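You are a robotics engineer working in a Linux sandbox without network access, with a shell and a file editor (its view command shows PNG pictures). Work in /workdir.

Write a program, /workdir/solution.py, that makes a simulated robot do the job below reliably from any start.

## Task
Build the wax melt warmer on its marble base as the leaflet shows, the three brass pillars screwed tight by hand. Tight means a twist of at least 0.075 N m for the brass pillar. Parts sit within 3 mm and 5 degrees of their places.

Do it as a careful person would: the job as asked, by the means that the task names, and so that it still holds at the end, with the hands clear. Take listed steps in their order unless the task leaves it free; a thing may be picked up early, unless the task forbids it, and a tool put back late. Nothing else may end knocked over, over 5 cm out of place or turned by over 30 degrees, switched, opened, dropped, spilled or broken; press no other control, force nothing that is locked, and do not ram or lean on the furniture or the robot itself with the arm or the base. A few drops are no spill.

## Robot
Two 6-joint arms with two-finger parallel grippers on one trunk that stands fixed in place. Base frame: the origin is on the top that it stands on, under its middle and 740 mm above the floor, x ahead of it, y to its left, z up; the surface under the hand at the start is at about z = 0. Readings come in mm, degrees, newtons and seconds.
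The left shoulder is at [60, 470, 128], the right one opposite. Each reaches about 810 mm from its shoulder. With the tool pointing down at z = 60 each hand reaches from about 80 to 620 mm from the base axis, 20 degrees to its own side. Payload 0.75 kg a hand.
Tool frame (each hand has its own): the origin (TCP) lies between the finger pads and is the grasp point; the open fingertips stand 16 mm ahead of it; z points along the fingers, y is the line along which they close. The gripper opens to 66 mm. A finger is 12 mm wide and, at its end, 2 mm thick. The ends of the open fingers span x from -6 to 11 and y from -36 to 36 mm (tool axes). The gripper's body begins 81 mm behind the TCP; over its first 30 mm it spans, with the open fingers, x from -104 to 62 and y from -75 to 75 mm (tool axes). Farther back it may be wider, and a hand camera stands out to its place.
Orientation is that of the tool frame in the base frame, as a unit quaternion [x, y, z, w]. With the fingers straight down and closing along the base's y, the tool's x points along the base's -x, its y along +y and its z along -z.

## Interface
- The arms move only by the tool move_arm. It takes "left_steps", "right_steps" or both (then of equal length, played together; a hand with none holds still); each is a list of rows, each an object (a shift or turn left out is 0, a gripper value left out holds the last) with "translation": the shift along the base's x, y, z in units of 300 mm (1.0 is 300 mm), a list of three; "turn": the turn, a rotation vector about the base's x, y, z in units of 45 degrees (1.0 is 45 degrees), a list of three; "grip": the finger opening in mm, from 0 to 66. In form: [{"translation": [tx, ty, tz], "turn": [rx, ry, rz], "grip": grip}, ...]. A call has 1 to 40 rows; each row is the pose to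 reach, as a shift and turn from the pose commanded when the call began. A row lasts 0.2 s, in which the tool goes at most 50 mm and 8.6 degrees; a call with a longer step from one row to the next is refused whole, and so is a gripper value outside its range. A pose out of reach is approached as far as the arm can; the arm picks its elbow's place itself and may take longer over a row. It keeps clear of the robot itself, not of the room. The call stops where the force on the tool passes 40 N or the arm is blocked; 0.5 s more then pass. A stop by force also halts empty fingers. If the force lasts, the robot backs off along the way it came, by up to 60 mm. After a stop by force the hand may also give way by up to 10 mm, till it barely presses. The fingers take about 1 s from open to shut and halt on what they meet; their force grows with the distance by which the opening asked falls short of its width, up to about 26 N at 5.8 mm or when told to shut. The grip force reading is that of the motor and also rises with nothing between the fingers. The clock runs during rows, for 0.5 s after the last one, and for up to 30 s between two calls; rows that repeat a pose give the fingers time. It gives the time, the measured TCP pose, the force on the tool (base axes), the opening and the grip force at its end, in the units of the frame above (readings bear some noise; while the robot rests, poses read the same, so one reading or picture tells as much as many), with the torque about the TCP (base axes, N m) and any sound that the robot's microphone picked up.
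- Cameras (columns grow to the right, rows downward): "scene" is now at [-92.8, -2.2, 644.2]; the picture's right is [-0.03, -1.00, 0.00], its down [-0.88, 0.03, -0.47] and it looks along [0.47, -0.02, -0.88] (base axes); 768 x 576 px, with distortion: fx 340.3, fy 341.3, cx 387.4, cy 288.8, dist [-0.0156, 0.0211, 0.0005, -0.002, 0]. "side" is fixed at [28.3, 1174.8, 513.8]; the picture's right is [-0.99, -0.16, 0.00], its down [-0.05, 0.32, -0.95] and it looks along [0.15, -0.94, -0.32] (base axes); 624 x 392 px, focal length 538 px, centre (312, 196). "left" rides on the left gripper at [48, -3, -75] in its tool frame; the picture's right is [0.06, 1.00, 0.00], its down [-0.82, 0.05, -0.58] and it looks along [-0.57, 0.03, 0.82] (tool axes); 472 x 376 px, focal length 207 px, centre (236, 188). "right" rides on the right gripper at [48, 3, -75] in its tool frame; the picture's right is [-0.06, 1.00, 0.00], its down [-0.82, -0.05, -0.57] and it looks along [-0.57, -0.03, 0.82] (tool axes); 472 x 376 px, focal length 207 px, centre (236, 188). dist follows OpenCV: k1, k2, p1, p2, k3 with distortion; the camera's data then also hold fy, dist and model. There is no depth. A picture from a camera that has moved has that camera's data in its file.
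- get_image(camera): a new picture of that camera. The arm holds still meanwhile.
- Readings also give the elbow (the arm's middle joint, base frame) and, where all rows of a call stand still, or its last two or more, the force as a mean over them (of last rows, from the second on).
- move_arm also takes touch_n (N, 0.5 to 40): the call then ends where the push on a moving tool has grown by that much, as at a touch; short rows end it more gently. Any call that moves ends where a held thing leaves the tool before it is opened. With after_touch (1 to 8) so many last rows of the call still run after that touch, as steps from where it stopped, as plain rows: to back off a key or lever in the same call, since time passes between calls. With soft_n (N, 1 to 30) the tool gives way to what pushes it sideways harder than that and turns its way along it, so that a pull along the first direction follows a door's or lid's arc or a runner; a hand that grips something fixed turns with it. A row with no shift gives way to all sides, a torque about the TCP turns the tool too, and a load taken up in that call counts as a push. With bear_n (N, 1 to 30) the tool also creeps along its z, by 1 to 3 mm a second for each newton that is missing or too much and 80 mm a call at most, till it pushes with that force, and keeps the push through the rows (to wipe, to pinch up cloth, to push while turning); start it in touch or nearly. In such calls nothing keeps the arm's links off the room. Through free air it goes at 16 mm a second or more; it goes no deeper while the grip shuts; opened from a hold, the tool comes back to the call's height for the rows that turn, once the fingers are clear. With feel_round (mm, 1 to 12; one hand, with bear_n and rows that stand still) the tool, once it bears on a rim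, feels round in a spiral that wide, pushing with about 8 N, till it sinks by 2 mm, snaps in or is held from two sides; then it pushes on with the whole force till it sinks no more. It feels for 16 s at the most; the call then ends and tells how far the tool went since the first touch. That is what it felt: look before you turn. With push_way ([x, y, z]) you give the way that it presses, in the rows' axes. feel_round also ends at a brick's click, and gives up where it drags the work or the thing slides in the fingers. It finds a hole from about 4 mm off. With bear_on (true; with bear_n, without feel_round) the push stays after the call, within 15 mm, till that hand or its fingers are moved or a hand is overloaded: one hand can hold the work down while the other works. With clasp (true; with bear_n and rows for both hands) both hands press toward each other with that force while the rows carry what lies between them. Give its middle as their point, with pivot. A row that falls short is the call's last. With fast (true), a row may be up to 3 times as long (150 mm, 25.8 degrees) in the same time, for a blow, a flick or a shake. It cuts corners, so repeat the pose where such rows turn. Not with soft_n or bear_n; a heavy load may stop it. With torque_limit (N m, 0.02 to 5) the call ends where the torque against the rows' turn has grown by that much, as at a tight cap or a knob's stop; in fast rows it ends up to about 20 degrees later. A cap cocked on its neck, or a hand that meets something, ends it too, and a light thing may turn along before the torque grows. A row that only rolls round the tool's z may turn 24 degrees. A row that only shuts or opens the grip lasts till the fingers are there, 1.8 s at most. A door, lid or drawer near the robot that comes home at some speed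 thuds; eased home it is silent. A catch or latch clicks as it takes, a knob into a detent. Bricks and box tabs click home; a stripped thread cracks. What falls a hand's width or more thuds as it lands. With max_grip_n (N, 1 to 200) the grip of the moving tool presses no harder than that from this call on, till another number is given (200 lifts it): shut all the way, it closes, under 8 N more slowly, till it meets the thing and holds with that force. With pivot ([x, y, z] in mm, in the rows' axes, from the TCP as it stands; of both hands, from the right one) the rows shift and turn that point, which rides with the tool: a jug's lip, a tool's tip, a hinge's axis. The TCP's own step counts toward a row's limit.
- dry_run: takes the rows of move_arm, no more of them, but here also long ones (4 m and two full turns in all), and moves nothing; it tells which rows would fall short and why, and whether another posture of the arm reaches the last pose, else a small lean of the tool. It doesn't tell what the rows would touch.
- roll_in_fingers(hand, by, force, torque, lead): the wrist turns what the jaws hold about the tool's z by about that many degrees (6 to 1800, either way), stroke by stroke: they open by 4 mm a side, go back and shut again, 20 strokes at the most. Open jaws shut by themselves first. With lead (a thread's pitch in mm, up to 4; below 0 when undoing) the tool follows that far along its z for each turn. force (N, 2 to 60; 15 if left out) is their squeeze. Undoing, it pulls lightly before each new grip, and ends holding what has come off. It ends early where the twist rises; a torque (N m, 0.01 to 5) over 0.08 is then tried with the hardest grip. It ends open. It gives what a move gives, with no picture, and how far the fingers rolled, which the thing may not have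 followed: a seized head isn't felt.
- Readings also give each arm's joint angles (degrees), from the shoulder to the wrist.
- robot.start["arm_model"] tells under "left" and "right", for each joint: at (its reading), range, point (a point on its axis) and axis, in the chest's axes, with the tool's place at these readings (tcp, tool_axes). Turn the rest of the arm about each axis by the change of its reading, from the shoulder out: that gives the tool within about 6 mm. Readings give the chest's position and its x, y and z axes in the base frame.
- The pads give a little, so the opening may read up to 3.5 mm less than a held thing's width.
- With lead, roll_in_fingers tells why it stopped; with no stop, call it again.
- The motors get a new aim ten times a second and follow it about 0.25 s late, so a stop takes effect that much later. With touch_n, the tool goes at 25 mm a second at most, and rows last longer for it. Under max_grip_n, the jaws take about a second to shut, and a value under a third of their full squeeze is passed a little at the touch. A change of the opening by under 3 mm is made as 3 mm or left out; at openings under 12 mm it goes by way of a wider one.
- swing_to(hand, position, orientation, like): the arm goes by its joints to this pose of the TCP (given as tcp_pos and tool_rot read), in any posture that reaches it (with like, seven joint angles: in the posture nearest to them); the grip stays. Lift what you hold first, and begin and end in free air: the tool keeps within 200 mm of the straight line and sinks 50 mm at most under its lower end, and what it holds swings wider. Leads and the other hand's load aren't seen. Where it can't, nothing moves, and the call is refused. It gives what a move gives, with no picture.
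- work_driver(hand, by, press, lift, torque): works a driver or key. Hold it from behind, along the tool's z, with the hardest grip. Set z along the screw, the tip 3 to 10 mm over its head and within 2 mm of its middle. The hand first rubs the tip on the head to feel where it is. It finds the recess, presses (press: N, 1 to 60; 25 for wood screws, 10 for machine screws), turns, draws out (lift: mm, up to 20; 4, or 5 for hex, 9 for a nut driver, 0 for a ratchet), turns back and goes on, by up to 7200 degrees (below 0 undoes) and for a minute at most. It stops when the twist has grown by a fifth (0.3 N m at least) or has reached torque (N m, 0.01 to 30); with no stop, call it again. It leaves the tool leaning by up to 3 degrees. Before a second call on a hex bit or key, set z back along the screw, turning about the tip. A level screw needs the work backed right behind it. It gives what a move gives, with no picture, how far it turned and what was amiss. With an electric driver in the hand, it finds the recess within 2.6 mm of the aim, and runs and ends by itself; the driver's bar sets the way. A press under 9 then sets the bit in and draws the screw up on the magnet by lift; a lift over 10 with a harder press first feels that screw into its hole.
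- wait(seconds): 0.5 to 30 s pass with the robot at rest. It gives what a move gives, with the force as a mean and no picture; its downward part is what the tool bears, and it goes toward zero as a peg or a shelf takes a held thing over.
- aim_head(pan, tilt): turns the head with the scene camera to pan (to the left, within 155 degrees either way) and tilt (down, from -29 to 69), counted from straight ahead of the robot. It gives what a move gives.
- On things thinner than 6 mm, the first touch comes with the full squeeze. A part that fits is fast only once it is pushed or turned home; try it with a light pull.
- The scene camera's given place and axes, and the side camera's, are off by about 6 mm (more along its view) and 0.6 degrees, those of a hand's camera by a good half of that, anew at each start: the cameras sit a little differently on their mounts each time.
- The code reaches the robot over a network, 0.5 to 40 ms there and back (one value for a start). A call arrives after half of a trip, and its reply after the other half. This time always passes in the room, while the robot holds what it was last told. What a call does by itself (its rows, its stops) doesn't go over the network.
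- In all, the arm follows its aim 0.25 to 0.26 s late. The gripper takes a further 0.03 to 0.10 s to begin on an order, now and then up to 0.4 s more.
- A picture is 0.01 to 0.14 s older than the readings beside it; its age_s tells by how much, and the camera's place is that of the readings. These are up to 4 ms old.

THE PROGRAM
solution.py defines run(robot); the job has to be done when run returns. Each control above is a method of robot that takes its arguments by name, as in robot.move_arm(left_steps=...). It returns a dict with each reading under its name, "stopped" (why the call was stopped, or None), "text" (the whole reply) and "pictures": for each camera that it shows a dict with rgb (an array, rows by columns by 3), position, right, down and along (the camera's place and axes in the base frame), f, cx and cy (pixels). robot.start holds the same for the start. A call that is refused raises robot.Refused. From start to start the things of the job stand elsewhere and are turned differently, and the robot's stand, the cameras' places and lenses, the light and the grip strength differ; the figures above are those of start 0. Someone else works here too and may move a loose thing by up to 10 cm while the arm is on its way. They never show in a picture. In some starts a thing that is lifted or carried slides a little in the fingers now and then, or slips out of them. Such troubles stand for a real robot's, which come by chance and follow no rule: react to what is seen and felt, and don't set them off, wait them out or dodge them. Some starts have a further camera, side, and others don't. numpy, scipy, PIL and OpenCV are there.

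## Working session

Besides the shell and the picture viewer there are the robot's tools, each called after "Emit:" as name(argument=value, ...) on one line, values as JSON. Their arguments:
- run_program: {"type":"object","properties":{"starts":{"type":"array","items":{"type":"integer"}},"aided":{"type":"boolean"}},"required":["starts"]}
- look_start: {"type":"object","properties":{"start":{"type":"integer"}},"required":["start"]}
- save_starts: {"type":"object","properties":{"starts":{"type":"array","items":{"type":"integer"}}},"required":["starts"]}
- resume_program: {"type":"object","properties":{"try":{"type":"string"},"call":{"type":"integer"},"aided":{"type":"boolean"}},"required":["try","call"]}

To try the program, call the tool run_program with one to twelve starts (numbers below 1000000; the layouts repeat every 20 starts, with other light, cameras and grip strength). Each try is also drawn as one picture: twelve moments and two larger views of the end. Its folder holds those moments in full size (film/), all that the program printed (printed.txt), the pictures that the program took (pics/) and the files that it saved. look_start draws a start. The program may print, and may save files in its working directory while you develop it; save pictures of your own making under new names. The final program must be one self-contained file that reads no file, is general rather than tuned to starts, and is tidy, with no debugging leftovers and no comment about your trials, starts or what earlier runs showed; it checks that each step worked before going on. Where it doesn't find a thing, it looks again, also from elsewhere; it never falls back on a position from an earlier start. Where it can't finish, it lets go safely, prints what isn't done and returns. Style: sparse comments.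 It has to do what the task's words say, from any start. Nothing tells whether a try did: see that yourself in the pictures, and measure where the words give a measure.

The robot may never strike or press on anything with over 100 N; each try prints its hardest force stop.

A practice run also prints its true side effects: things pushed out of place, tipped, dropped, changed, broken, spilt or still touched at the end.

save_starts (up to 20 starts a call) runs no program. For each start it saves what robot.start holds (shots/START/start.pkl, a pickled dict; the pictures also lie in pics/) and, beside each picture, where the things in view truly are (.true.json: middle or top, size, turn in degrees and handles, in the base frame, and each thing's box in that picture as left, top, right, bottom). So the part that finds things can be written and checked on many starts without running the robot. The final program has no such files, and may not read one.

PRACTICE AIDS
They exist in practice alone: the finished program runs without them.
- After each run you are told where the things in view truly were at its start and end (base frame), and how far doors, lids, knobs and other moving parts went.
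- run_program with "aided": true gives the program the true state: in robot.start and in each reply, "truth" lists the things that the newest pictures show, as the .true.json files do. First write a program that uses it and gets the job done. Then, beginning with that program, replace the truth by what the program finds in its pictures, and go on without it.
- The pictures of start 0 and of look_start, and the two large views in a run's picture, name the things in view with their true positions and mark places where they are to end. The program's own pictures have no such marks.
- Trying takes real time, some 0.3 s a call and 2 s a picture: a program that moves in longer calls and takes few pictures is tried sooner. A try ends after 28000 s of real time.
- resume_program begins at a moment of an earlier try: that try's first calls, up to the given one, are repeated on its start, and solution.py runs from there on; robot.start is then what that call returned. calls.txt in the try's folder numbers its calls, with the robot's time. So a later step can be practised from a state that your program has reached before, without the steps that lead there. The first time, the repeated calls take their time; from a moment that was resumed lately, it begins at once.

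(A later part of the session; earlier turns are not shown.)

```bash
cd /workdir && ls && wc -l src/*.py && cat src/a_kin.py src/b_vision.py
```

```text
base_fit.pkl
build.sh
core.py
dbg.py
dev.py
e1.py
e2.py
e3.py
e4.py
e5.py
e6.py
e7.py
e8.py
e9.py
ed.py
geo.py
geo_base.py
geo_fing.py
kinfit.py
mont.py
old
pics
runs
shots
solution.py
src
src_v1
start0
t1.py
t10.py
t11.py
t12.py
t13.py
t14.py
t15.py
t16.py
t17.py
t18.py
t19.py
t2.py
t20.py
t21.py
t22.py
t23.py
t24.py
t25.py
t26.py
t27.py
t28.py
t29.py
t3.py
t30.py
t31.py
t32.py
t33.py
t34.py
t35.py
t4.py
t5.py
t6.py
t7.py
t8.py
t9.py
trk.py
v
v1.py
  106 src/a_kin.py
  195 src/b_vision.py
   97 src/c_models.py
  213 src/d_arm.py
   66 src/e_scene.py
  604 src/f_job.py
 1281 total
import copy
from contextlib import suppress

import cv2
import numpy as np
from scipy.ndimage import map_coordinates
from scipy.optimize import least_squares
from scipy.spatial import ConvexHull
from scipy.spatial.transform import Rotation

# Lengths are in mm, angles in degrees, poses are 4x4 matrices in the robot's base frame.

UP = np.array([0.0, 0.0, 1.0])
DOWN = np.diag([-1.0, 1.0, -1.0])
UPPER, FORE, HAND, CRANK = 305.85, 300.0, 199.7, 11.23
REACH, INWARD = 599.0, 75.0
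norm = np.linalg.norm


def rot(v):
    return cv2.Rodrigues(np.radians(np.array(v, float)))[0]


def rotvec(R):
    v = np.array([R[2, 1] - R[1, 2], R[0, 2] - R[2, 0], R[1, 0] - R[0, 1]]) / 2
    if np.trace(R) < -0.9:
        return Rotation.from_matrix(R).as_rotvec(degrees=True)
    return v * heading([(np.trace(R) - 1) / 2, norm(v)]) / max(norm(v), 1e-15)


def rz(a):
    return rot([0, 0, a])


def ry(a):
    return rot([0, a, 0])


def pose(R, p):
    T = np.eye(4)
    T[:3, :3], T[:3, 3] = R, p
    return T


def flat(x, y, z=0.0, yaw=0.0):
    return pose(rz(yaw), [x, y, z])


def inv(T):
    return pose(T[:3, :3].T, -T[:3, :3].T @ T[:3, 3])


def apply(T, P):
    return np.asarray(P, float) @ T[:3, :3].T + T[:3, 3]


def gap(A, B):
    """Shift and turn, in base axes, that take pose A to pose B."""
    return np.r_[B[:3, 3] - A[:3, 3], rotvec(B[:3, :3] @ A[:3, :3].T)]


def nudge(T, d):
    return pose(rot(d[3:6]) @ T[:3, :3], T[:3, 3] + d[:3])


def raised(T, dz):
    return flat(0, 0, dz) @ T


def wrap(a, period=360.0):
    return (a + period / 2) % period - period / 2


def heading(v):
    return np.degrees(np.arctan2(v[1], v[0]))


def lean(T):
    return np.degrees(np.arccos(min(1.0, abs(T[2, 2]))))


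def fk(shoulder, q):
    A = rz(q[0])
    p = shoulder + A @ ry(q[1] + CRANK)[:, 2] * UPPER
    A = A @ ry(q[1] + q[2])
    p = p + A[:, 2] * FORE
    A = A @ rz(q[3]) @ ry(q[4]) @ rz(q[5])
    return pose(A, p + A[:, 2] * HAND)


def stretch(shoulder, T):
    return norm(T[:3, 3] - T[:3, 2] * HAND - shoulder)


def ik(shoulder, T):
    w = T[:3, 3] - T[:3, 2] * HAND - shoulder
    bend = np.arccos(np.clip((w @ w - UPPER ** 2 - FORE ** 2) / (2 * UPPER * FORE), -1, 0.98))
    lift = heading([UPPER + FORE * np.cos(bend), FORE * np.sin(bend)])
    q0, q1, q2 = heading(w), heading([w[2], norm(w[:2])]) - lift - CRANK, np.degrees(bend) + CRANK
    W = (rz(q0) @ ry(q1 + q2)).T @ T[:3, :3]
    return np.array([q0, q1, q2, heading(W[:, 2]), heading([W[2, 2], norm(W[:2, 2])]), heading([-W[2, 0], W[2, 1]])])


def jacobian(shoulder, q):
    T = fk(shoulder, q)
    return np.array([gap(T, fk(shoulder, q + d)) for d in np.eye(6) * 0.02]).T / 0.02


# ---- Vision: outlines of known shapes are fitted to colour edges ----

# Weights of red, green and blue (each over the brightness) and of the log brightness.
TINTS = dict(brass=(0, 1, -1, 0), marble=(0, -1, 1, 0), teal=(-1, 1.3, -0.3, 0), red=(1, -1, 0, 0),
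             purple=(0.3, -1, 0.7, 0), amber=(1, -1.6, 0.6, 0.1), wood=(1, -1, 0, -0.4),
             black=(0, 0, 0, -0.6), white=(-0.5, -0.7, 1.2, 0), china=(-0.5, -0.7, 1.2, 0.3))


class View:
    def __init__(self, picture, T=None):
        self.rgb = np.asarray(picture["rgb"])
        self.f = np.array([picture["f"], picture.get("fy", picture["f"])])
        self.c = np.array([picture["cx"], picture["cy"]]) - 0.5
        if picture.get("dist") is not None:
            K = np.array([[self.f[0], 0, self.c[0]], [0, self.f[1], self.c[1]], [0, 0, 1]])
            self.rgb = cv2.undistort(self.rgb, K, np.array(picture["dist"], float))
        axes = np.array([picture["right"], picture["down"], picture["along"]]).T
        self.T = pose(rot(rotvec(axes)), picture["position"]) if T is None else T
        self.solids = []
        self.maps = {}

    def tint(self, name, blur=0.0):
        if (name, blur) not in self.maps:
            if blur:
                m = cv2.GaussianBlur(self.tint(name), (0, 0), blur)
            else:
                x = cv2.GaussianBlur(self.rgb.astype(np.float32), (0, 0), 0.6)
                y = x.mean(2) + 12
                m = x @ np.float32(TINTS[name][:3]) / y + np.log(y) * TINTS[name][3]
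            self.maps[name, blur] = m
        return self.maps[name, blur]

    def pixels(self, P):
        C = apply(inv(self.T), P)
        return C[..., :2] / np.maximum(C[..., 2:], 1) * self.f + self.c

    def framed(self, uv):
        return ((uv > 3) & (uv < np.array(self.rgb.shape[1::-1]) - 4)).all(-1)

    def hidden(self, P, solids, tint=None):
        """Which points lie behind one of these (piece, pose) pairs, or before one of this tint."""
        out = np.zeros(len(P), bool)
        clear = 1 - 2.5 / norm(P - self.T[:3, 3], axis=1)
        for piece, T in solids:
            W = inv(T)
            eye = apply(W, self.T[:3, 3])
            rate = (apply(W, P) - eye) @ piece.planes[:, :3].T
            t = (piece.halo - piece.planes @ np.r_[eye, 1]) / np.where(rate == 0, 1e-9, rate)
            enter = np.where(rate < 0, t, 0).max(1)
            out |= enter < np.minimum(np.where(rate >= 0, t, 9).min(1), 9 if tint and piece.tint == tint else clear)
        return out


class Piece:
    """The convex hull of some points. Its outline counts in a range of heights, and where it lies within another's."""

    def __init__(self, points, tint=None, sign=1, solid=True, heights=(-1e9, 1e9), within=None, halo=0.5):
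        self.P, self.tint, self.sign, self.within, self.halo = points, tint, sign, within, halo
        self.heights = np.array(heights)
        self.planes = np.unique(ConvexHull(points).equations.round(4), axis=0) if solid else None

    def at(self, T):
        piece = copy.copy(self)
        piece.P, piece.heights = apply(T, self.P), self.heights + T[2, 3]
        piece.within = None if self.within is None else apply(T, self.within)
        piece.planes = None if self.planes is None else self.planes @ inv(T)
        return piece


def lathe(*profile, at=(0, 0), n=48):
    a = np.arange(n) * 2 * np.pi / n
    unit = np.c_[np.cos(a), np.sin(a)] * (1 + (np.pi / n) ** 2 / 3)
    return np.vstack([np.c_[unit * r + at, np.full(n, z)] for r, z in profile])


def box(xs, ys, zs):
    return np.array([[x, y, z] for x in xs for y in ys for z in zs], float)


def solids(model, T):
    return [(piece, T) for piece in model if piece.planes is not None]


def sample(image, uv):
    return map_coordinates(image, [uv[..., 1].ravel(), uv[..., 0].ravel()], order=1, mode="nearest").reshape(uv.shape[:-1])


def silhouette(view, P):
    uv = view.pixels(P)
    k = cv2.convexHull(uv.astype(np.float32), returnPoints=False)[:, 0]
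    side = np.roll(uv[k], -1, 0) - uv[k]
    length = norm(side, axis=1) + 1e-9
    return k, uv[k], length, side[:, ::-1] * [1, -1] / length[:, None]


def outline(view, model, T, spacing=3.0, masked=True):
    """For each piece: points of its visible outline (in the thing's frame) and their normals in the picture."""
    out = []
    for piece in model:
        if not piece.tint:
            continue
        world = apply(T, piece.P)
        k, _, length, normal = silhouette(view, world)
        ends = np.r_[0, np.cumsum(length)]
        along = np.arange(spacing / 2, ends[-1], max(spacing, ends[-1] / 800))
        i = np.searchsorted(ends, along) - 1
        depth = np.maximum(apply(inv(view.T), world[k])[:, 2], 1)
        a = (along - ends[i]) / length[i]
        a = (a * depth[i] / (a * depth[i] + (1 - a) * np.roll(depth, -1)[i]))[:, None]
        P = piece.P[k[i]] * (1 - a) + piece.P[np.roll(k, -1)[i]] * a
        world = apply(T, P)
        uv = view.pixels(world)
        ok = (P[:, 2] > piece.heights[0]) & (P[:, 2] < piece.heights[1])
        others = [s for s in solids(model, T) if s[0] is not piece] + (view.solids if masked else [])
        ok[ok] = ~view.hidden(world[ok], others, piece.planes is not None and piece.tint)
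        if masked:
            ok &= view.framed(uv)
        if piece.within is not None:
            _, corner, _, out_of = silhouette(view, apply(T, piece.within))
            ok &= (uv @ out_of.T - (corner * out_of).sum(1)).max(1) < 0
        if ok.any():
            out.append((piece, P[ok], normal[i[ok]] * piece.sign))
    return out


def edges(view, tint, uv, normal, reach):
    """Offset along each normal, and strength, of the nearest fall in this tint within each point's reach."""
    t = np.arange(-np.ceil(reach.max()) - 1.5, np.ceil(reach.max()) + 1.6, 0.5)
    line = uv[:, None] + t[:, None] * normal[:, None]
    across = (normal[:, ::-1] * [1, -1])[:, None]
    profile = sum(sample(view.tint(tint), line + s * across) for s in (-1, 0, 1)) / 3
    fall = profile[:, :-4] - profile[:, 4:]
    before, here, after, t = fall[:, :-2], fall[:, 1:-1], fall[:, 2:], t[3:-3]
    far = abs(t) / reach[:, None]
    peaks = np.where((here >= before) & (here > after) & (far <= 1), np.maximum(here, 0), 0)
    best = np.arange(len(uv)), np.argmax(np.sqrt(peaks) * (1 - 0.5 * far ** 2), 1)
    a, b, c = before[best], here[best], after[best]
    return t[best[1]] + 0.25 * np.clip((a - c) / np.minimum(a - 2 * b + c, -1e-6), -1, 1), peaks[best]


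def search(view, model, T, radius, step, yaws=(0,), blur=1.5):
    """The best place for the outline among level shifts and turns of T, and its score."""
    g = np.arange(-round(radius / step), round(radius / step) + 1) * step
    shifts = np.array([[x, y, 0] for x in g for y in g if np.hypot(x, y) <= radius + step / 2])
    best = (-1.0, T)
    for yaw in yaws:
        turned = nudge(T, [0, 0, 0, 0, 0, yaw])
        total, count = np.zeros(len(shifts)), 1
        for piece, P, normal in outline(view, model, turned, 5, masked=False):
            uv = view.pixels(apply(turned, P) + shifts[:, None])
            m = view.tint(piece.tint, blur)
            fall = sample(m, uv - normal * blur) - sample(m, uv + normal * blur)
            total += (np.maximum(fall / (abs(fall) + 0.08), -0.4) * view.framed(uv)).sum(1)
            count += len(P)
        i = np.argmax(total)
        if total[i] / count > best[0]:
            best = (total[i] / count, nudge(turned, np.r_[shifts[i], 0, 0, 0]))
    return best


def fit(view, model, T, sigma, reaches=(6, 4, 3, 2, 2), frame=None):
    """Refine a pose whose doubt in a frame is sigma. Gives it, the share of the outline that matches, and the count."""
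    x, prior = np.zeros(7), np.diag(np.r_[sigma, 0.3] ** -2.0)
    frame = T if frame is None else frame
    local = inv(frame) @ T

    def moved(x):
        return frame @ pose(rot(x[3:6]), x[:3]) @ local

    for widest in reaches:
        parts = outline(view, model, moved(x))
        if not parts:
            return T, 0.0, 0
        P, normal = (np.concatenate([part[i] for part in parts]) for i in (1, 2))
        tints = np.concatenate([[piece.tint] * len(points) for piece, points, _ in parts])

        def across(x):
            return (view.pixels(apply(moved(x), P)) * normal).sum(1) + x[6]

        J = np.array([across(x + d) - across(x) for d in np.eye(7) * 0.02]).T / 0.02
        doubt = norm(J[:, :6] * sigma, axis=1)
        reach = np.maximum(2, widest * doubt / doubt.max())
        uv, offset, strength = view.pixels(apply(moved(x), P)), np.zeros(len(P)), np.zeros(len(P))
        for tint in set(tints):
            k = tints == tint
            offset[k], strength[k] = edges(view, tint, uv[k], normal[k], reach[k])
        target = across(x) - x[6] + offset
        for tolerance in (0.5, 0.35, 0.25):
            miss = across(x) - target
            weight = np.clip(strength / 0.1, 0, 1) * (strength > 0.03) / (1 + (miss / (tolerance * reach)) ** 2) ** 2
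            x = x - np.linalg.solve(J.T @ (J * weight[:, None]) + prior, J.T @ (weight * miss) + prior @ x)
    good = (strength > 0.03) & (abs(across(x) - target) < 1.2)
    return moved(x), good.mean(), good.sum()
```

```bash
cd /workdir && cat src/c_models.py src/d_arm.py
```

```text
# ---- The things, each with its origin in the middle of its underside ----

DECK, SLOT_R, STUD_R = 18.0, 39.0, 56.0
THIRDS = (0, 120, 240)
HOLES, SLOTS = ([flat(0, y, z) for y in (-50, 0, 50)] for z in (6, 10))
STUDS = [flat(0, 0, 0, a) @ flat(STUD_R, 0, DECK + 3) for a in THIRDS]
CHANNELS = [flat(0, 0, 0, a + 60) @ flat(SLOT_R, 0, DECK, 90) for a in THIRDS]
STUD_DEPTH, CHANNEL_DEPTH, HOLE_DEPTH, SLOT_DEPTH = 7.0, 12.0, 16.0, 14.0
SCREW_GRIP = 59.0


def rim(r, z, tint, sign=1, at=(0, 0), n=48):
    return Piece(lathe((r, z), at=at, n=n), tint, sign, solid=False)


def sector(r0, r1, z0, z1, angle):
    return np.array([rz(angle + a) @ [r, 0, z] for a in (-15, 15) for r in (r0, r1 / np.cos(np.radians(15))) for z in (z0, z1)])


BASE = ([Piece(box((SLOT_R - 4.5, SLOT_R + 4.5), (-37, 37), (DECK, 30)) @ rz(a + 60).T, "brass") for a in THIRDS]
        + [Piece(lathe((26.75, DECK), (26.75, 23.2)), "brass", halo=-1.5),
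           Piece(lathe((70, 0), (70, DECK - 1.3), (68.7, DECK)), "marble", halo=-1.5),
           Piece(lathe((24.6, 23.2)), "brass", -1, False, within=lathe((23.6, DECK)))])
HOLDER = [rim(22.5, 26, "teal"), Piece(lathe((23, 0), (23, 25.5)), halo=0.2)]
LIGHT = [rim(17.9, 16, "red"), Piece(lathe((19, 0), (19, 16)), halo=0.2)]
PILLAR = [Piece(lathe((6.5, 0), (6.5, 95), n=24), "brass", halo=1.0), Piece(lathe((3, 95), (3, 101), (1, 105), n=8))]
PANE = [Piece(box((-33.7, 33.7), (-1.5, 1.5), (0, 76)), "amber")]
PLATE = ([Piece(lathe((67.3, 0), (67.3, 5)), "black", solid=False), rim(24.85, 16.5, "white", -1)]
         + [rim(3.9, 5.8, "white", -1, rz(a)[:2, 0] * STUD_R, 16) for a in THIRDS]
         + [Piece(sector(25.5, r, 0, z, a), halo=0) for r, z in ((67, 5), (27, 16.5)) for a in range(0, 360, 30)])
DISH = [rim(30, 22.4, "china"), Piece(lathe((24, 0), (30, 6.5), (30, 22)), halo=-0.5)]
WAX = [Piece(lathe((15.5, 0), (16.6, 17.6), (9, 20)), "purple")]
BLOCK = [Piece(box((-20.7, 20.7), (-74.8, 74.8), (0, 22)), "wood", halo=-1)]
STAND = ([Piece(box((-45, 45), (-75, 75), (0, 10)), "wood", halo=-1)]
         + [Piece(box((-40, 40), (-6, 6), (0, SLOT_DEPTH)), halo=0).at(slot) for slot in SLOTS])
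LEAFLET = [Piece(np.array([[x, y, z] for y in (-210, 210) for x, z in ((0, 0), (193, 265), (196, 263), (4, 0))]),
                 "white", heights=(-1, 70))]
FINGER = np.array([[17.09, 21.69, -31.04], [7.7, 0.66, 15.85], [-1.62, -0.07, 13.88], [-22.1, 5.66, -42.42],
                   [19, 45, -50], [19, 45, -66], [-30, 8, -66], [-30, 45, -66]])
ROBOT = ([Piece(lathe((105, 0), (105, 20), at=(60, y), n=12)) for y in (-470, 470)]
         + [Piece(lathe((70, 0), (70, 150), at=(60, y), n=12)) for y in (-470, 470)]
         + [Piece(np.vstack([lathe((50, 0), (50, 80), n=12), lathe((25, 640), at=(-150, 0), n=12)]))])


def fingers(opening):
    return [Piece((FINGER + [0, opening / 2, 0]) * [1, side, 1], halo=1.0) for side in (1, -1)]


def finger_edges(opening):
    return [Piece(piece.P[:4], "black", solid=False, heights=(-25, 20)) for piece in fingers(opening)]


def hand_balls(opening):
    """Balls (x, y, z, radius) that cover the hand, in the tool frame."""
    finger = [(2, 2, 11, 5), (2, 5, 0, 8), (7, 11, -20, 9), (-9, 9, -20, 9), (10, 20, -45, 12), (-14, 18, -45, 12),
              (8, 28, -70, 14), (-14, 28, -70, 14)]
    balls = [(x, side * (y + opening / 2), z, r) for x, y, z, r in finger for side in (1, -1)]
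    balls += [(x, y, -98, 18) for x in (-15, 15) for y in (-50, -25, 0, 25, 50)]
    return np.array(balls + [(48, 0, -78, 14), (-88, 10, -110, 19), (-88, -10, -110, 19), (-55, 0, -125, 22),
                             (0, 0, -145, 45), (0, 0, -200, 45)], float)


class Thing:
    """A thing that stands on the table, sits on another thing or is held by an arm."""

    def __init__(self, name, model, colour, size, period=None, width=0.0, grip=0.0, force=200):
        self.name, self.model, self.colour, self.size, self.period = name, model, np.array(colour), size, period
        self.width, self.grip, self.force = width, grip, force
        self.height = max(piece.P[:, 2].max() for piece in model)
        self.parent, self.local, self.children = None, np.eye(4), []
        self.lost, self.likely, self.not_at = False, [], []
        self.misses, self.turned = 0, 0.0

    @property
    def T(self):
        return self.parent.T @ self.local if self.parent else self.local

    def put(self, T, parent=None):
        if self.parent:
            self.parent.children.remove(self)
        if parent:
            parent.children.append(self)
        self.parent, self.local = parent, inv(parent.T) @ T if parent else T

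    def family(self):
        return [self] + [thing for child in self.children for thing in child.family()]

    def assembly(self):
        return self.model + [piece.at(child.local) for child in self.children for piece in child.assembly()]

    def root(self):
        return self.parent.root() if isinstance(self.parent, Thing) else self

    def yaws(self, step):
        return np.arange(0, self.period, step) if self.period else [0]


# ---- Arms ----

MOUNTS = dict(left=pose(rot([-28.08, -26.47, 83.62]), [47.75, -2.9, -75.21]),
              right=pose(rot([-26.84, -28.56, 90.19]), [48.01, 3.11, -75.19]))


class Trouble(Exception):
    """Something went wrong that may be put right."""


class Failure(Exception):
    """The job cannot go on."""


class Arm:
    """An arm whose joint offsets and camera mount are measured, and whose joint friction is fed forward."""

    def __init__(self, robot, side):
        self.robot, self.side = robot, side
        self.sign = 1 if side == "left" else -1
        self.shoulder = np.array([60.0, 470.0 * self.sign, 128.0])
        self.offset, self.mount, self.finger_mount = np.zeros(6), MOUNTS[side], MOUNTS[side]
        self.width = np.array([0.3, 1.1, 0.72, 0.15, 0.24, 0.25])
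        self.bias, self.way = np.zeros(6), np.zeros(6)
        self.children, self.parked, self.adrift, self.shut = [], False, True, False
        self.read(robot.start)
        self.command = self.q + self.band(self.q)[0]
        self.find_mount(robot.start["pictures"][side])

    def read(self, reply):
        q = np.array(reply[self.side + "_joint angles"])[[0, 1, 3, 4, 5, 6]]
        q = q * ([-1, 1, 1, -1, 1, -1] if self.side == "left" else 1)
        J = jacobian(self.shoulder, q)[:3]
        miss = reply[self.side + "_tcp_pos"] - fk(self.shoulder, q)[:3, 3]
        self.q = q + J.T @ np.linalg.solve(J @ J.T + np.eye(3), miss)
        self.opening = reply[self.side + "_opening"]
        self.reply = reply

    @property
    def T(self):
        return fk(self.shoulder, self.q + self.offset)

    def azimuth(self, p):
        return heading(p[:2] - self.shoulder[:2])

    def aim(self, p, yaw=0.0, tilt=0.0):
        """The tool at p, turned by yaw from the arm's own direction and tilted to point away from the shoulder."""
        return pose(rz(self.azimuth(p)) @ ry(-tilt) @ rz(yaw) @ DOWN, p)

    def reaches(self, T, margin=0.0):
        q = ik(self.shoulder, T)
        return (stretch(self.shoulder, T) < REACH - margin and self.inward(q) < INWARD and -95 < q[1] < 66
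                and q[2] < 165 and abs(q[3]) < 100 and 10 < q[4] < 121 and abs(q[5]) < 160)

    def inward(self, q):
        return (self.offset[0] - q[0]) * self.sign

    def holds(self, thing):
        return max(0.9, thing.width - 4.5) < self.opening < thing.width + 2.5

    def eased(self, T, pivot=None):
        """T, tilted about a point as far as it takes to reach it."""
        pivot = T[:3, 3] if pivot is None else pivot
        for _ in range(60):
            q = ik(self.shoulder, T)
            far, across = stretch(self.shoulder, T) > REACH or q[4] > 121, self.inward(q) > INWARD
            if not (far or across):
                break
            R = rot(rz(self.azimuth(pivot)) @ [-self.sign * int(across), -int(far), 0])
            T = pose(R, pivot - R @ pivot) @ T
        return T

    def polar(self, T):
        """Radius, azimuth and height of the tool, then its tilt (two numbers) and roll in the arm's plane."""
        p, a = T[:3, 3], self.azimuth(T[:3, 3])
        R = rz(-a) @ T[:3, :3] @ DOWN
        swing = np.cross(UP, R[:, 2])
        swing *= heading([R[2, 2], norm(swing)]) / max(norm(swing), 1e-12)
        return np.r_[norm(p[:2] - self.shoulder[:2]), a, p[2], swing[:2], heading((rot(-swing) @ R)[:, 0])]

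    def between(self, start, goal, shares):
        a, b = self.polar(start), self.polar(goal)
        return [pose(rz(w[1]) @ rot([w[3], w[4], 0]) @ rz(w[5]) @ DOWN, np.r_[self.shoulder[:2], w[2]] + rz(w[1])[:, 0] * w[0])
                for w in a + np.outer(shares, b - a)]

    def path(self, start, goal, speed):
        length = max(norm(goal[:3, 3] - start[:3, 3]), norm((self.polar(goal) - self.polar(start))[3:]) * 3.5)
        n = int(max(2, np.ceil(length / speed * 7.5), min(6, np.sqrt(length) * 1.3)))
        t = np.arange(1, n + 1) / n
        return self.between(start, goal, t * t * (3 - 2 * t))

    def band(self, q):
        """Middle and half width of each joint's dead band between command and rest."""
        load = np.sin(np.radians(q[1] + CRANK)) + 0.55 * np.sin(np.radians(q[1] + q[2]))
        return self.bias + [0, -1.1 * load, 0, 0, 0, 0], self.width * [1, 0.9 + abs(load), 1, 1, 1, 1] / 2

    def anchor(self):
        """Give an absolute pose, so that the commanded one is known exactly from here on."""
        self.bias, self.adrift = np.zeros(6), False
        self.command = self.q + self.band(self.q)[0]
        T = fk(self.shoulder, self.command)
        with suppress(self.robot.Refused):
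            self.read(self.robot.swing_to(hand=self.side, position=list(T[:3, 3]), like=self.reply[self.side + "_joint angles"],
                                          orientation=list(Rotation.from_matrix(T[:3, :3]).as_quat())))

    def send(self, commands, hold=2, grip=None, **options):
        """Play joint commands as rows. False if they end at the torque limit; any other stop is trouble."""
        chain = [self.command]
        for b in commands:
            a = chain[-1]
            step = gap(fk(self.shoulder, a), fk(self.shoulder, b))
            n = int(max(norm(step[:3]) / 45, norm(step[3:]) / 7.5) if (a[:5] != b[:5]).any() else abs(b[5] - a[5]) / 23) + 1
            chain += [a + (b - a) * (i + 1) / n for i in range(n - 1)] + [b]
        chain += chain[-1:] * hold
        while len(chain) > 1:
            steps = [gap(fk(self.shoulder, chain[0]), fk(self.shoulder, q)) for q in chain[1:41]]
            n = next((i for i, d in enumerate(steps) if norm(d[3:]) > 155), len(steps))
            rows = [dict(translation=list(d[:3] / 300), turn=list(d[3:] / 45)) for d in steps[:n]]
            if grip is not None:
                rows[0]["grip"], self.shut = float(grip), grip == 0
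            lead = chain[0] - self.q
            self.read(self.robot.move_arm(**{self.side + "_steps": rows}, **options))
            chain, why = chain[n:], self.reply["stopped"] or "out of reach" * ("out of reach" in self.reply["text"])
            self.command = self.q + lead if why else chain[0]
            self.adrift |= bool(why)
            if why and "torque grew" in why:
                return False
            if why:
                raise Trouble(why)
        return True

    def move(self, *goals, speed=150, **options):
        return self.follow([T for a, b in zip((self.T, *goals), goals) for T in self.path(a, b, speed)], **options)

    def follow(self, poses, free=True, **options):
        """Go through these poses, each joint led by its dead band; in free air, learn where the bands lie."""
        aim, way, self.parked = self.q.copy(), self.way.copy(), False
        middle, half = self.band(aim)
        slack, run, commands = np.clip(self.command - aim - middle, -half, half), np.zeros(6), []
        for T in poses:
            q = ik(self.shoulder, T) - self.offset
            middle, half = self.band(q)
            go, sense = abs(q - aim) > 0.04, np.sign(q - aim)
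            run[go & (sense != way)] = 0
            run[go] += abs(q - aim)[go]
            way[go], aim[go] = sense[go], q[go]
            slack = np.where(go, way * half, slack)
            commands.append(aim + middle + slack)
        self.way = way
        done = self.send(commands, **options)
        if free:
            middle, half = self.band(self.q)
            lead, slid = self.command - middle - self.q, (run > 0) & (run - (aim - self.q) * way > 0.06)
            miss = lead - np.where(slid, way * half, np.clip(lead, -half, half))
            self.bias = self.bias + miss - 0.55 * np.clip(miss, -0.4, 0.4)
        return done

    def roll(self, angle, step=22.0, **options):
        angles = np.linspace(self.command[5], angle, int(abs(angle - self.command[5]) / step) + 2)[1:]
        return self.send([np.r_[self.command[:5], a] for a in angles], hold=0, **options)

    def relax(self, press, **options):
        """Command the middle of the dead bands, so that shaking leaves the arm where it is; press leans it downward."""
        middle, half = self.band(self.q)
        self.send([self.q + middle + half * [0, press, 0, 0, 0, 0]], **options)

    def settle(self, goal, point, tolerance, tries=5):
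        """Correct until a point that rides with the tool is that close, sideways, to where the goal puts it."""
        local = apply(inv(goal), point)
        for attempt in range(tries + 1):
            miss = apply(self.T, local) - point
            if attempt == tries or (norm(miss[:2]) < tolerance and abs(miss[2]) < 2 + tolerance and norm(gap(self.T, goal)[3:]) < 1.5):
                return attempt
            self.move(goal, speed=40)

    def grip(self, opening, force=200):
        for again in range(6):
            before = self.opening
            self.send([self.command], hold=0, grip=opening, max_grip_n=force)
            if abs(self.opening - opening) < 0.8 or (again and abs(self.opening - before) < 0.4):
                break

    def look(self):
        view = View(self.robot.get_image(camera=self.side)["pictures"][self.side], self.T @ self.mount)
        view.solids = solids(fingers(self.opening), self.T)
        return view

    def find_mount(self, picture):
        """The open fingers in the hand's picture tell where its camera sits."""
        view, model = View(picture, self.mount), finger_edges(self.opening)
        _, T = max((search(view, model, flat(0, 0, z), 8, 1, blur=3) for z in range(-8, 9, 2)), key=lambda r: r[0])
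        T, share, _ = fit(view, model, T, [4, 4, 4, 0.4, 0.4, 0.4], (8, 6, 4, 3, 2, 2))
        if share > 0.4:
            self.mount = self.finger_mount = inv(T) @ self.mount


def calibrate(arms, sightings):
    """Fit joint offsets and mounts to (arm, joint angles, base in the camera's frame). Gives the base and the worst miss."""
    doubt = np.tile([1.2, 1.5, 2, 2.5, 2.5, 2.5, 0.5, 0.5, 0.5, 0.25, 0.25, 0.25], len(arms))

    def misses(x):
        base, own = flat(x[-3], x[-2], 0, x[-1]), dict(zip(arms, x[:-3].reshape(-1, 12)))
        return np.concatenate([gap(base, fk(arm.shoulder, q + own[arm][:6]) @ nudge(arm.finger_mount, own[arm][6:]) @ seen)
                               / [0.5, 0.5, 0.8, 0.4, 0.4, 0.25] for arm, q, seen in sightings] + [x[:-3] / doubt])

    arm, q, seen = sightings[0]
    first = fk(arm.shoulder, q) @ arm.mount @ seen
    x = least_squares(misses, np.r_[0 * doubt, first[:2, 3], heading(first[:, 0])], loss="soft_l1", f_scale=2).x
    for arm, own in zip(arms, x[:-3].reshape(-1, 12)):
        arm.offset, arm.mount = own[:6], nudge(arm.finger_mount, own[6:])
    return flat(x[-3], x[-2], 0, x[-1]), abs(misses(x)).max()
```

```bash
cd /workdir && cat src/e_scene.py; cat dbg.py; cat build.sh; cat ed.py
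```

```text
# ---- The table as the head camera sees it ----

CELL = 3.0
TABLE = np.stack(np.meshgrid(np.arange(60, 690, CELL), np.arange(-560, 560, CELL), [0.0], indexing="ij"), -1)[:, :, 0]


def find_leaflet(view):
    _, T = max((search(view, LEAFLET, flat(520, y), 150, 5, range(-16, 17, 4), blur=2.5) for y in (-100, 50, 200)),
               key=lambda found: found[0])
    return fit(view, LEAFLET, T, [10, 10, 0.1, 0.01, 0.01, 4])[0]


def open_table(view):
    """The cells of the table that no known thing covers in this picture."""
    covered = np.zeros(view.rgb.shape[:2], np.uint8)
    for piece, T in view.solids:
        cv2.fillConvexPoly(covered, silhouette(view, apply(T, piece.P))[1].round().astype(np.int32), 1)
    uv = view.pixels(TABLE)
    return view.framed(uv) & (sample(cv2.dilate(covered, np.ones((5, 5))).astype(np.float32), uv) == 0)


def table_colours(view, free):
    """Log brightness, red over green and green over blue of each cell, against the bare table's."""
    logs = np.log(cv2.GaussianBlur(view.rgb.astype(np.float32), (0, 0), 0.7) + 12)
    r, g, b = (sample(logs[..., c], view.pixels(TABLE)) for c in range(3))
    colours = np.stack([(r + g + b) / 3, r - g, g - b], -1)
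    return colours - np.median(colours[free], 0)


def find_on_table(view, thing):
    """The best match for a thing among the spots that have its colour and size, with its score."""
    free = open_table(view)
    off = (table_colours(view, free) - thing.colour) / ([0.25, 0.05, 0.05] + abs(thing.colour) * [0, 0.25, 0.15])
    alike = (np.exp(-(off ** 2).sum(-1) / 2) * free).astype(np.float32)
    width = thing.size / CELL
    spots = cv2.GaussianBlur(alike, (0, 0), 0.6 * width) - cv2.GaussianBlur(alike, (0, 0), 1.5 * width)
    peaks = np.argwhere((spots == cv2.dilate(spots, np.ones((13, 13)))) & (spots > max(0.03, 0.25 * spots.max())))
    strength = spots[tuple(peaks.T)]
    model, best = thing.assembly(), (0.0, None)
    for i in np.argsort(-strength)[:4]:
        spot = TABLE[tuple(peaks[i])]
        spot = spot + (view.T[:3, 3] - spot) * min(thing.height, 18) / view.T[2, 3]
        _, T = search(view, model, flat(*spot[:2]), 57 if thing.period else 18, 3, thing.yaws(6))
        T = fit(view, model, T, [4, 4, 0.1, 0.01, 0.01, 4 if thing.period else 0.01], (3, 2, 2))[0]
        score = search(view, model, T, 0, 1, blur=1.0)[0] * min(1.0, strength[i] / 0.25) ** 0.5
        score *= 0.5 ** sum(norm(T[:2, 3] - p) < 30 for p in thing.not_at)
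        best = max(best, (score, T), key=lambda found: found[0])
    return best


def make_things():
    wood, white = (-0.75, 0.19, 0.14), (0.08, -0.08, -0.18)
    things = dict(base=Thing("marble base", BASE, white, 70, 120),
                  stand=Thing("pane stand", STAND, wood, 50, 180),
                  block=Thing("pillar block", BLOCK, wood, 25, 180),
                  plate=Thing("top plate", PLATE, (-0.96, -0.1, -0.24), 68, 120, width=55.5, grip=23),
                  holder=Thing("teal holder", HOLDER, (-0.45, -0.62, -0.23), 23, width=46, grip=26),
                  light=Thing("night light", LIGHT, (-0.45, 0.75, -0.11), 18, width=38, grip=24.5, force=10),
                  dish=Thing("melt dish", DISH, white, 30, width=60, grip=25),
                  wax=Thing("wax melt", WAX, (-0.2, 0.21, -0.73), 17, width=33, grip=26.5, force=10))
    for hole, slot in zip(HOLES, SLOTS):
        Thing("brass pillar", PILLAR, (-0.4, 0.2, 0.6), 8, width=14, grip=75).put(hole, things["block"])
        Thing("amber pane", PANE, (-0.6, 0.47, 0.45), 30, 180, width=3, grip=62).put(slot, things["stand"])
    return things


import pickle, sys
np.set_printoptions(suppress=True, linewidth=200, precision=1)
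LOG = open('log.txt', 'w')
def log(*a): print(*a, file=LOG, flush=True)
def say(*a): log(*a); print(*a)
FITS, _fit, _send, _look = [], fit, Arm.send, Arm.look
def fit(view, model, T, sigma, reaches=(6, 4, 3, 2, 2), frame=None):
    r = _fit(view, model, T, sigma, reaches, frame)
    who = sys._getframe(1)
    if who.f_code.co_name not in ('find_on_table', 'find_leaflet', 'find_mount'):
        th = who.f_locals.get('thing'); name = th.name if th else ''
        FITS.append(dict(who=who.f_code.co_name, by=sys._getframe(2).f_code.co_name, name=name, rgb=view.rgb, f=view.f, c=view.c, cam=view.T.copy(), solids=list(view.solids), model=model, T0=T, T=r[0], sigma=sigma, frame=frame, share=r[1], count=r[2]))
        log('      fit%d' % (len(FITS) - 1), FITS[-1]['by'], who.f_code.co_name, name, '%.2f %d' % r[1:], gap(T, r[0]) if frame is None else gap(inv(frame) @ T, inv(frame) @ r[0]))
    return r
def dump():
    import gzip
    class P(pickle.Pickler):
        def reducer_override(s, o):
            if isinstance(o, Piece): return dict, (dict(o.__dict__, pid=id(o)),)
            return NotImplemented
    with gzip.open('fits.pkl.gz', 'wb', 1) as f: P(f).dump(FITS)
    pickle.dump(MOVES, open('moves.pkl', 'wb'))
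MOVES = []
def _logsend(self, commands, **o):
    c0, q0 = self.command.copy(), self.q.copy()
    try: return _send(self, commands, **o)
    finally:
        MOVES.append(dict(side=self.side, c0=c0, q0=q0, commands=np.array(commands), q=self.q.copy(), offset=self.offset.copy(), o=o, held=len(self.children), t=self.reply['time'], who=sys._getframe(3).f_code.co_name, force=self.reply[self.side + '_ft_force'], torque=self.reply[self.side + '_wrist_torque'], opening=self.opening))
        snd = {k: v for k, v in self.reply.items() if 'sound' in k or 'heard' in k}
        if any(snd.values()): say('  SOUND', now(self), snd)
Arm.send = _logsend
class Count:
    def __init__(s, robot, n=0): s.robot, s.n, s.start, s.Refused, s.last = robot, n, robot.start, robot.Refused, robot.start
    def __getattr__(s, name):
        def call(**k):
            s.last = getattr(s.robot, name)(**k); s.n += 1
            return s.last
        return call
def checkpoint(J, tag):
    owners = J.all + J.arms
    st = dict(n=J.robot.n, things=[(owners.index(t.parent) if t.parent else None, t.local, t.lost) for t in J.all],
              arms=[{k: v for k, v in a.__dict__.items() if k not in ('robot', 'children')} for a in J.arms],
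              job=dict(leaflet=J.leaflet, head_shift=J.head_shift))
    pickle.dump(st, open('ck_%s.pkl' % tag, 'wb')); log('CK', tag, J.robot.n)
def restore(robot, path):
    st = pickle.load(open(path, 'rb'))
    class Dummy:
        start = pickle.load(open('/workdir/shots/0/start.pkl', 'rb'))
    J = Job(Dummy); J.robot = Count(robot, st['n']); owners = J.all + J.arms
    for a, d in zip(J.arms, st['arms']): d.pop('width'); a.__dict__.update(d); a.robot = J.robot
    for t in J.all: t.children = []
    for t, (p, L, *lost) in zip(J.all, st['things']):
        t.parent, t.local, t.lost = None if p is None else owners[p], L, any(lost)
        if t.parent: t.parent.children.append(t)
    J.__dict__.update(st['job'])
    return J
def trace(cls, name, post):
    f = getattr(cls, name)
    def g(self, *a, **k):
        r = f(self, *a, **k); post(self, r, *a, **k); return r
    setattr(cls, name, g)
def now(a): return 't%d c%d f%d' % (a.reply['time'], a.robot.n, len(FITS))
HOPS = []
trace(Job, 'pick', lambda J, r, arm, thing, grasp: log(' pick', now(arm), arm.side[0], thing.name, 'tilt %d' % round(lean(grasp)), 'open', arm.opening, gap(inv(grasp), thing.local)))
trace(Job, 'place', lambda J, r, arm, thing, parent, seat, depth: log(' place', now(arm), thing.name))
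_move = Arm.move
def _m(self, *g, **k):
    r = _move(self, *g, **k); fr = sys._getframe(1)
    if fr.f_code.co_name == 'place' and k.get('free') is False:
        L = fr.f_locals; log('   down', L['aside'], L['dz'], gap(np.eye(4), inv(L['target']()) @ L['thing'].T), self.reply[self.side+'_ft_force'])
        if L['dz'] in (-3, 0): HOPS.append(L['thing'].name.split()[-1][:3])
    return r
Arm.move = _m
_inh = Job.in_hand
def _i(self, view, arm):
    before = arm.children[0].local; first = sys._getframe(1).f_code.co_name == 'pick'
    _inh(self, view, arm); g = gap(before, arm.children[0].local)
    if norm(g[:3]) > 3.5 + 3 * first or norm(g[3:]) > 2.5: say('  SLID', now(arm), arm.children[0].name, g)
Job.in_hand = _i
def _seated(J, r, arm, thing):
    f = FITS[-1]; log(' seated', r, thing.name, '%.2f' % f['share'], gap(f['T0'], f['T']))
trace(Job, 'seated', _seated)
def _twist(arm, r, *a, **k):
    if 'torque_limit' in k: log('   twist', now(arm), arm.side[0], 'tilt %d' % lean(arm.T), k['torque_limit'], 'by %.0f' % (arm.q[5] - arm.q5), 'STOP' if not r else '', arm.opening)
    arm.q5 = arm.q[5]
trace(Arm, 'roll', _twist); trace(Arm, 'follow', _twist)
TURNS = []
trace(Job, 'screw', lambda J, r, pillar: (TURNS.append(round(pillar.turned)), log(' screwed', pillar.turned, J.base.T[:2, 3], '%.1f' % heading(J.base.T[:, 0]))))
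trace(Job, 'find', lambda J, r, thing: say('  FOUND', thing.name, thing.T[:3, 3], thing.parent and thing.parent.name))
_rec = Job.recover
def _r(self):
    a = max(self.arms, key=lambda a: a.reply['time'])
    say('  TROUBLE', now(a), str(sys.exc_info()[1])[:110], a.opening, a.T[:3, 3]); log(a.reply['text']); _rec(self)
Job.recover = _r
RESUME = None
def run(robot):
    J = restore(robot, '/workdir/runs/%s/ck_%d.pkl' % RESUME) if RESUME else Job(Count(robot))
    try:
        for i, (name, step) in enumerate(J.steps()):
            if RESUME and i < RESUME[1]: continue
            if i: checkpoint(J, i)
            step()
            if not i: log([a.offset for a in J.arms], J.head_shift, [t.name for t in J.all if t.lost])
    except Failure as e: say('FAILURE', name, e)
    finally:
        try: J.finish()
        finally: print(' '.join(HOPS), TURNS); dump()
#!/bin/sh
cd /workdir
cat src/*.py > core.py
cat core.py "$@" > solution.py
def sub(path, *pairs):
    path='/workdir/src/'+path if not path.startswith('/') else path
    s=open(path).read()
    for a,b in pairs:
        assert s.count(a)==1,(path,a,s.count(a))
        s=s.replace(a,b)
    open(path,'w').write(s)
```

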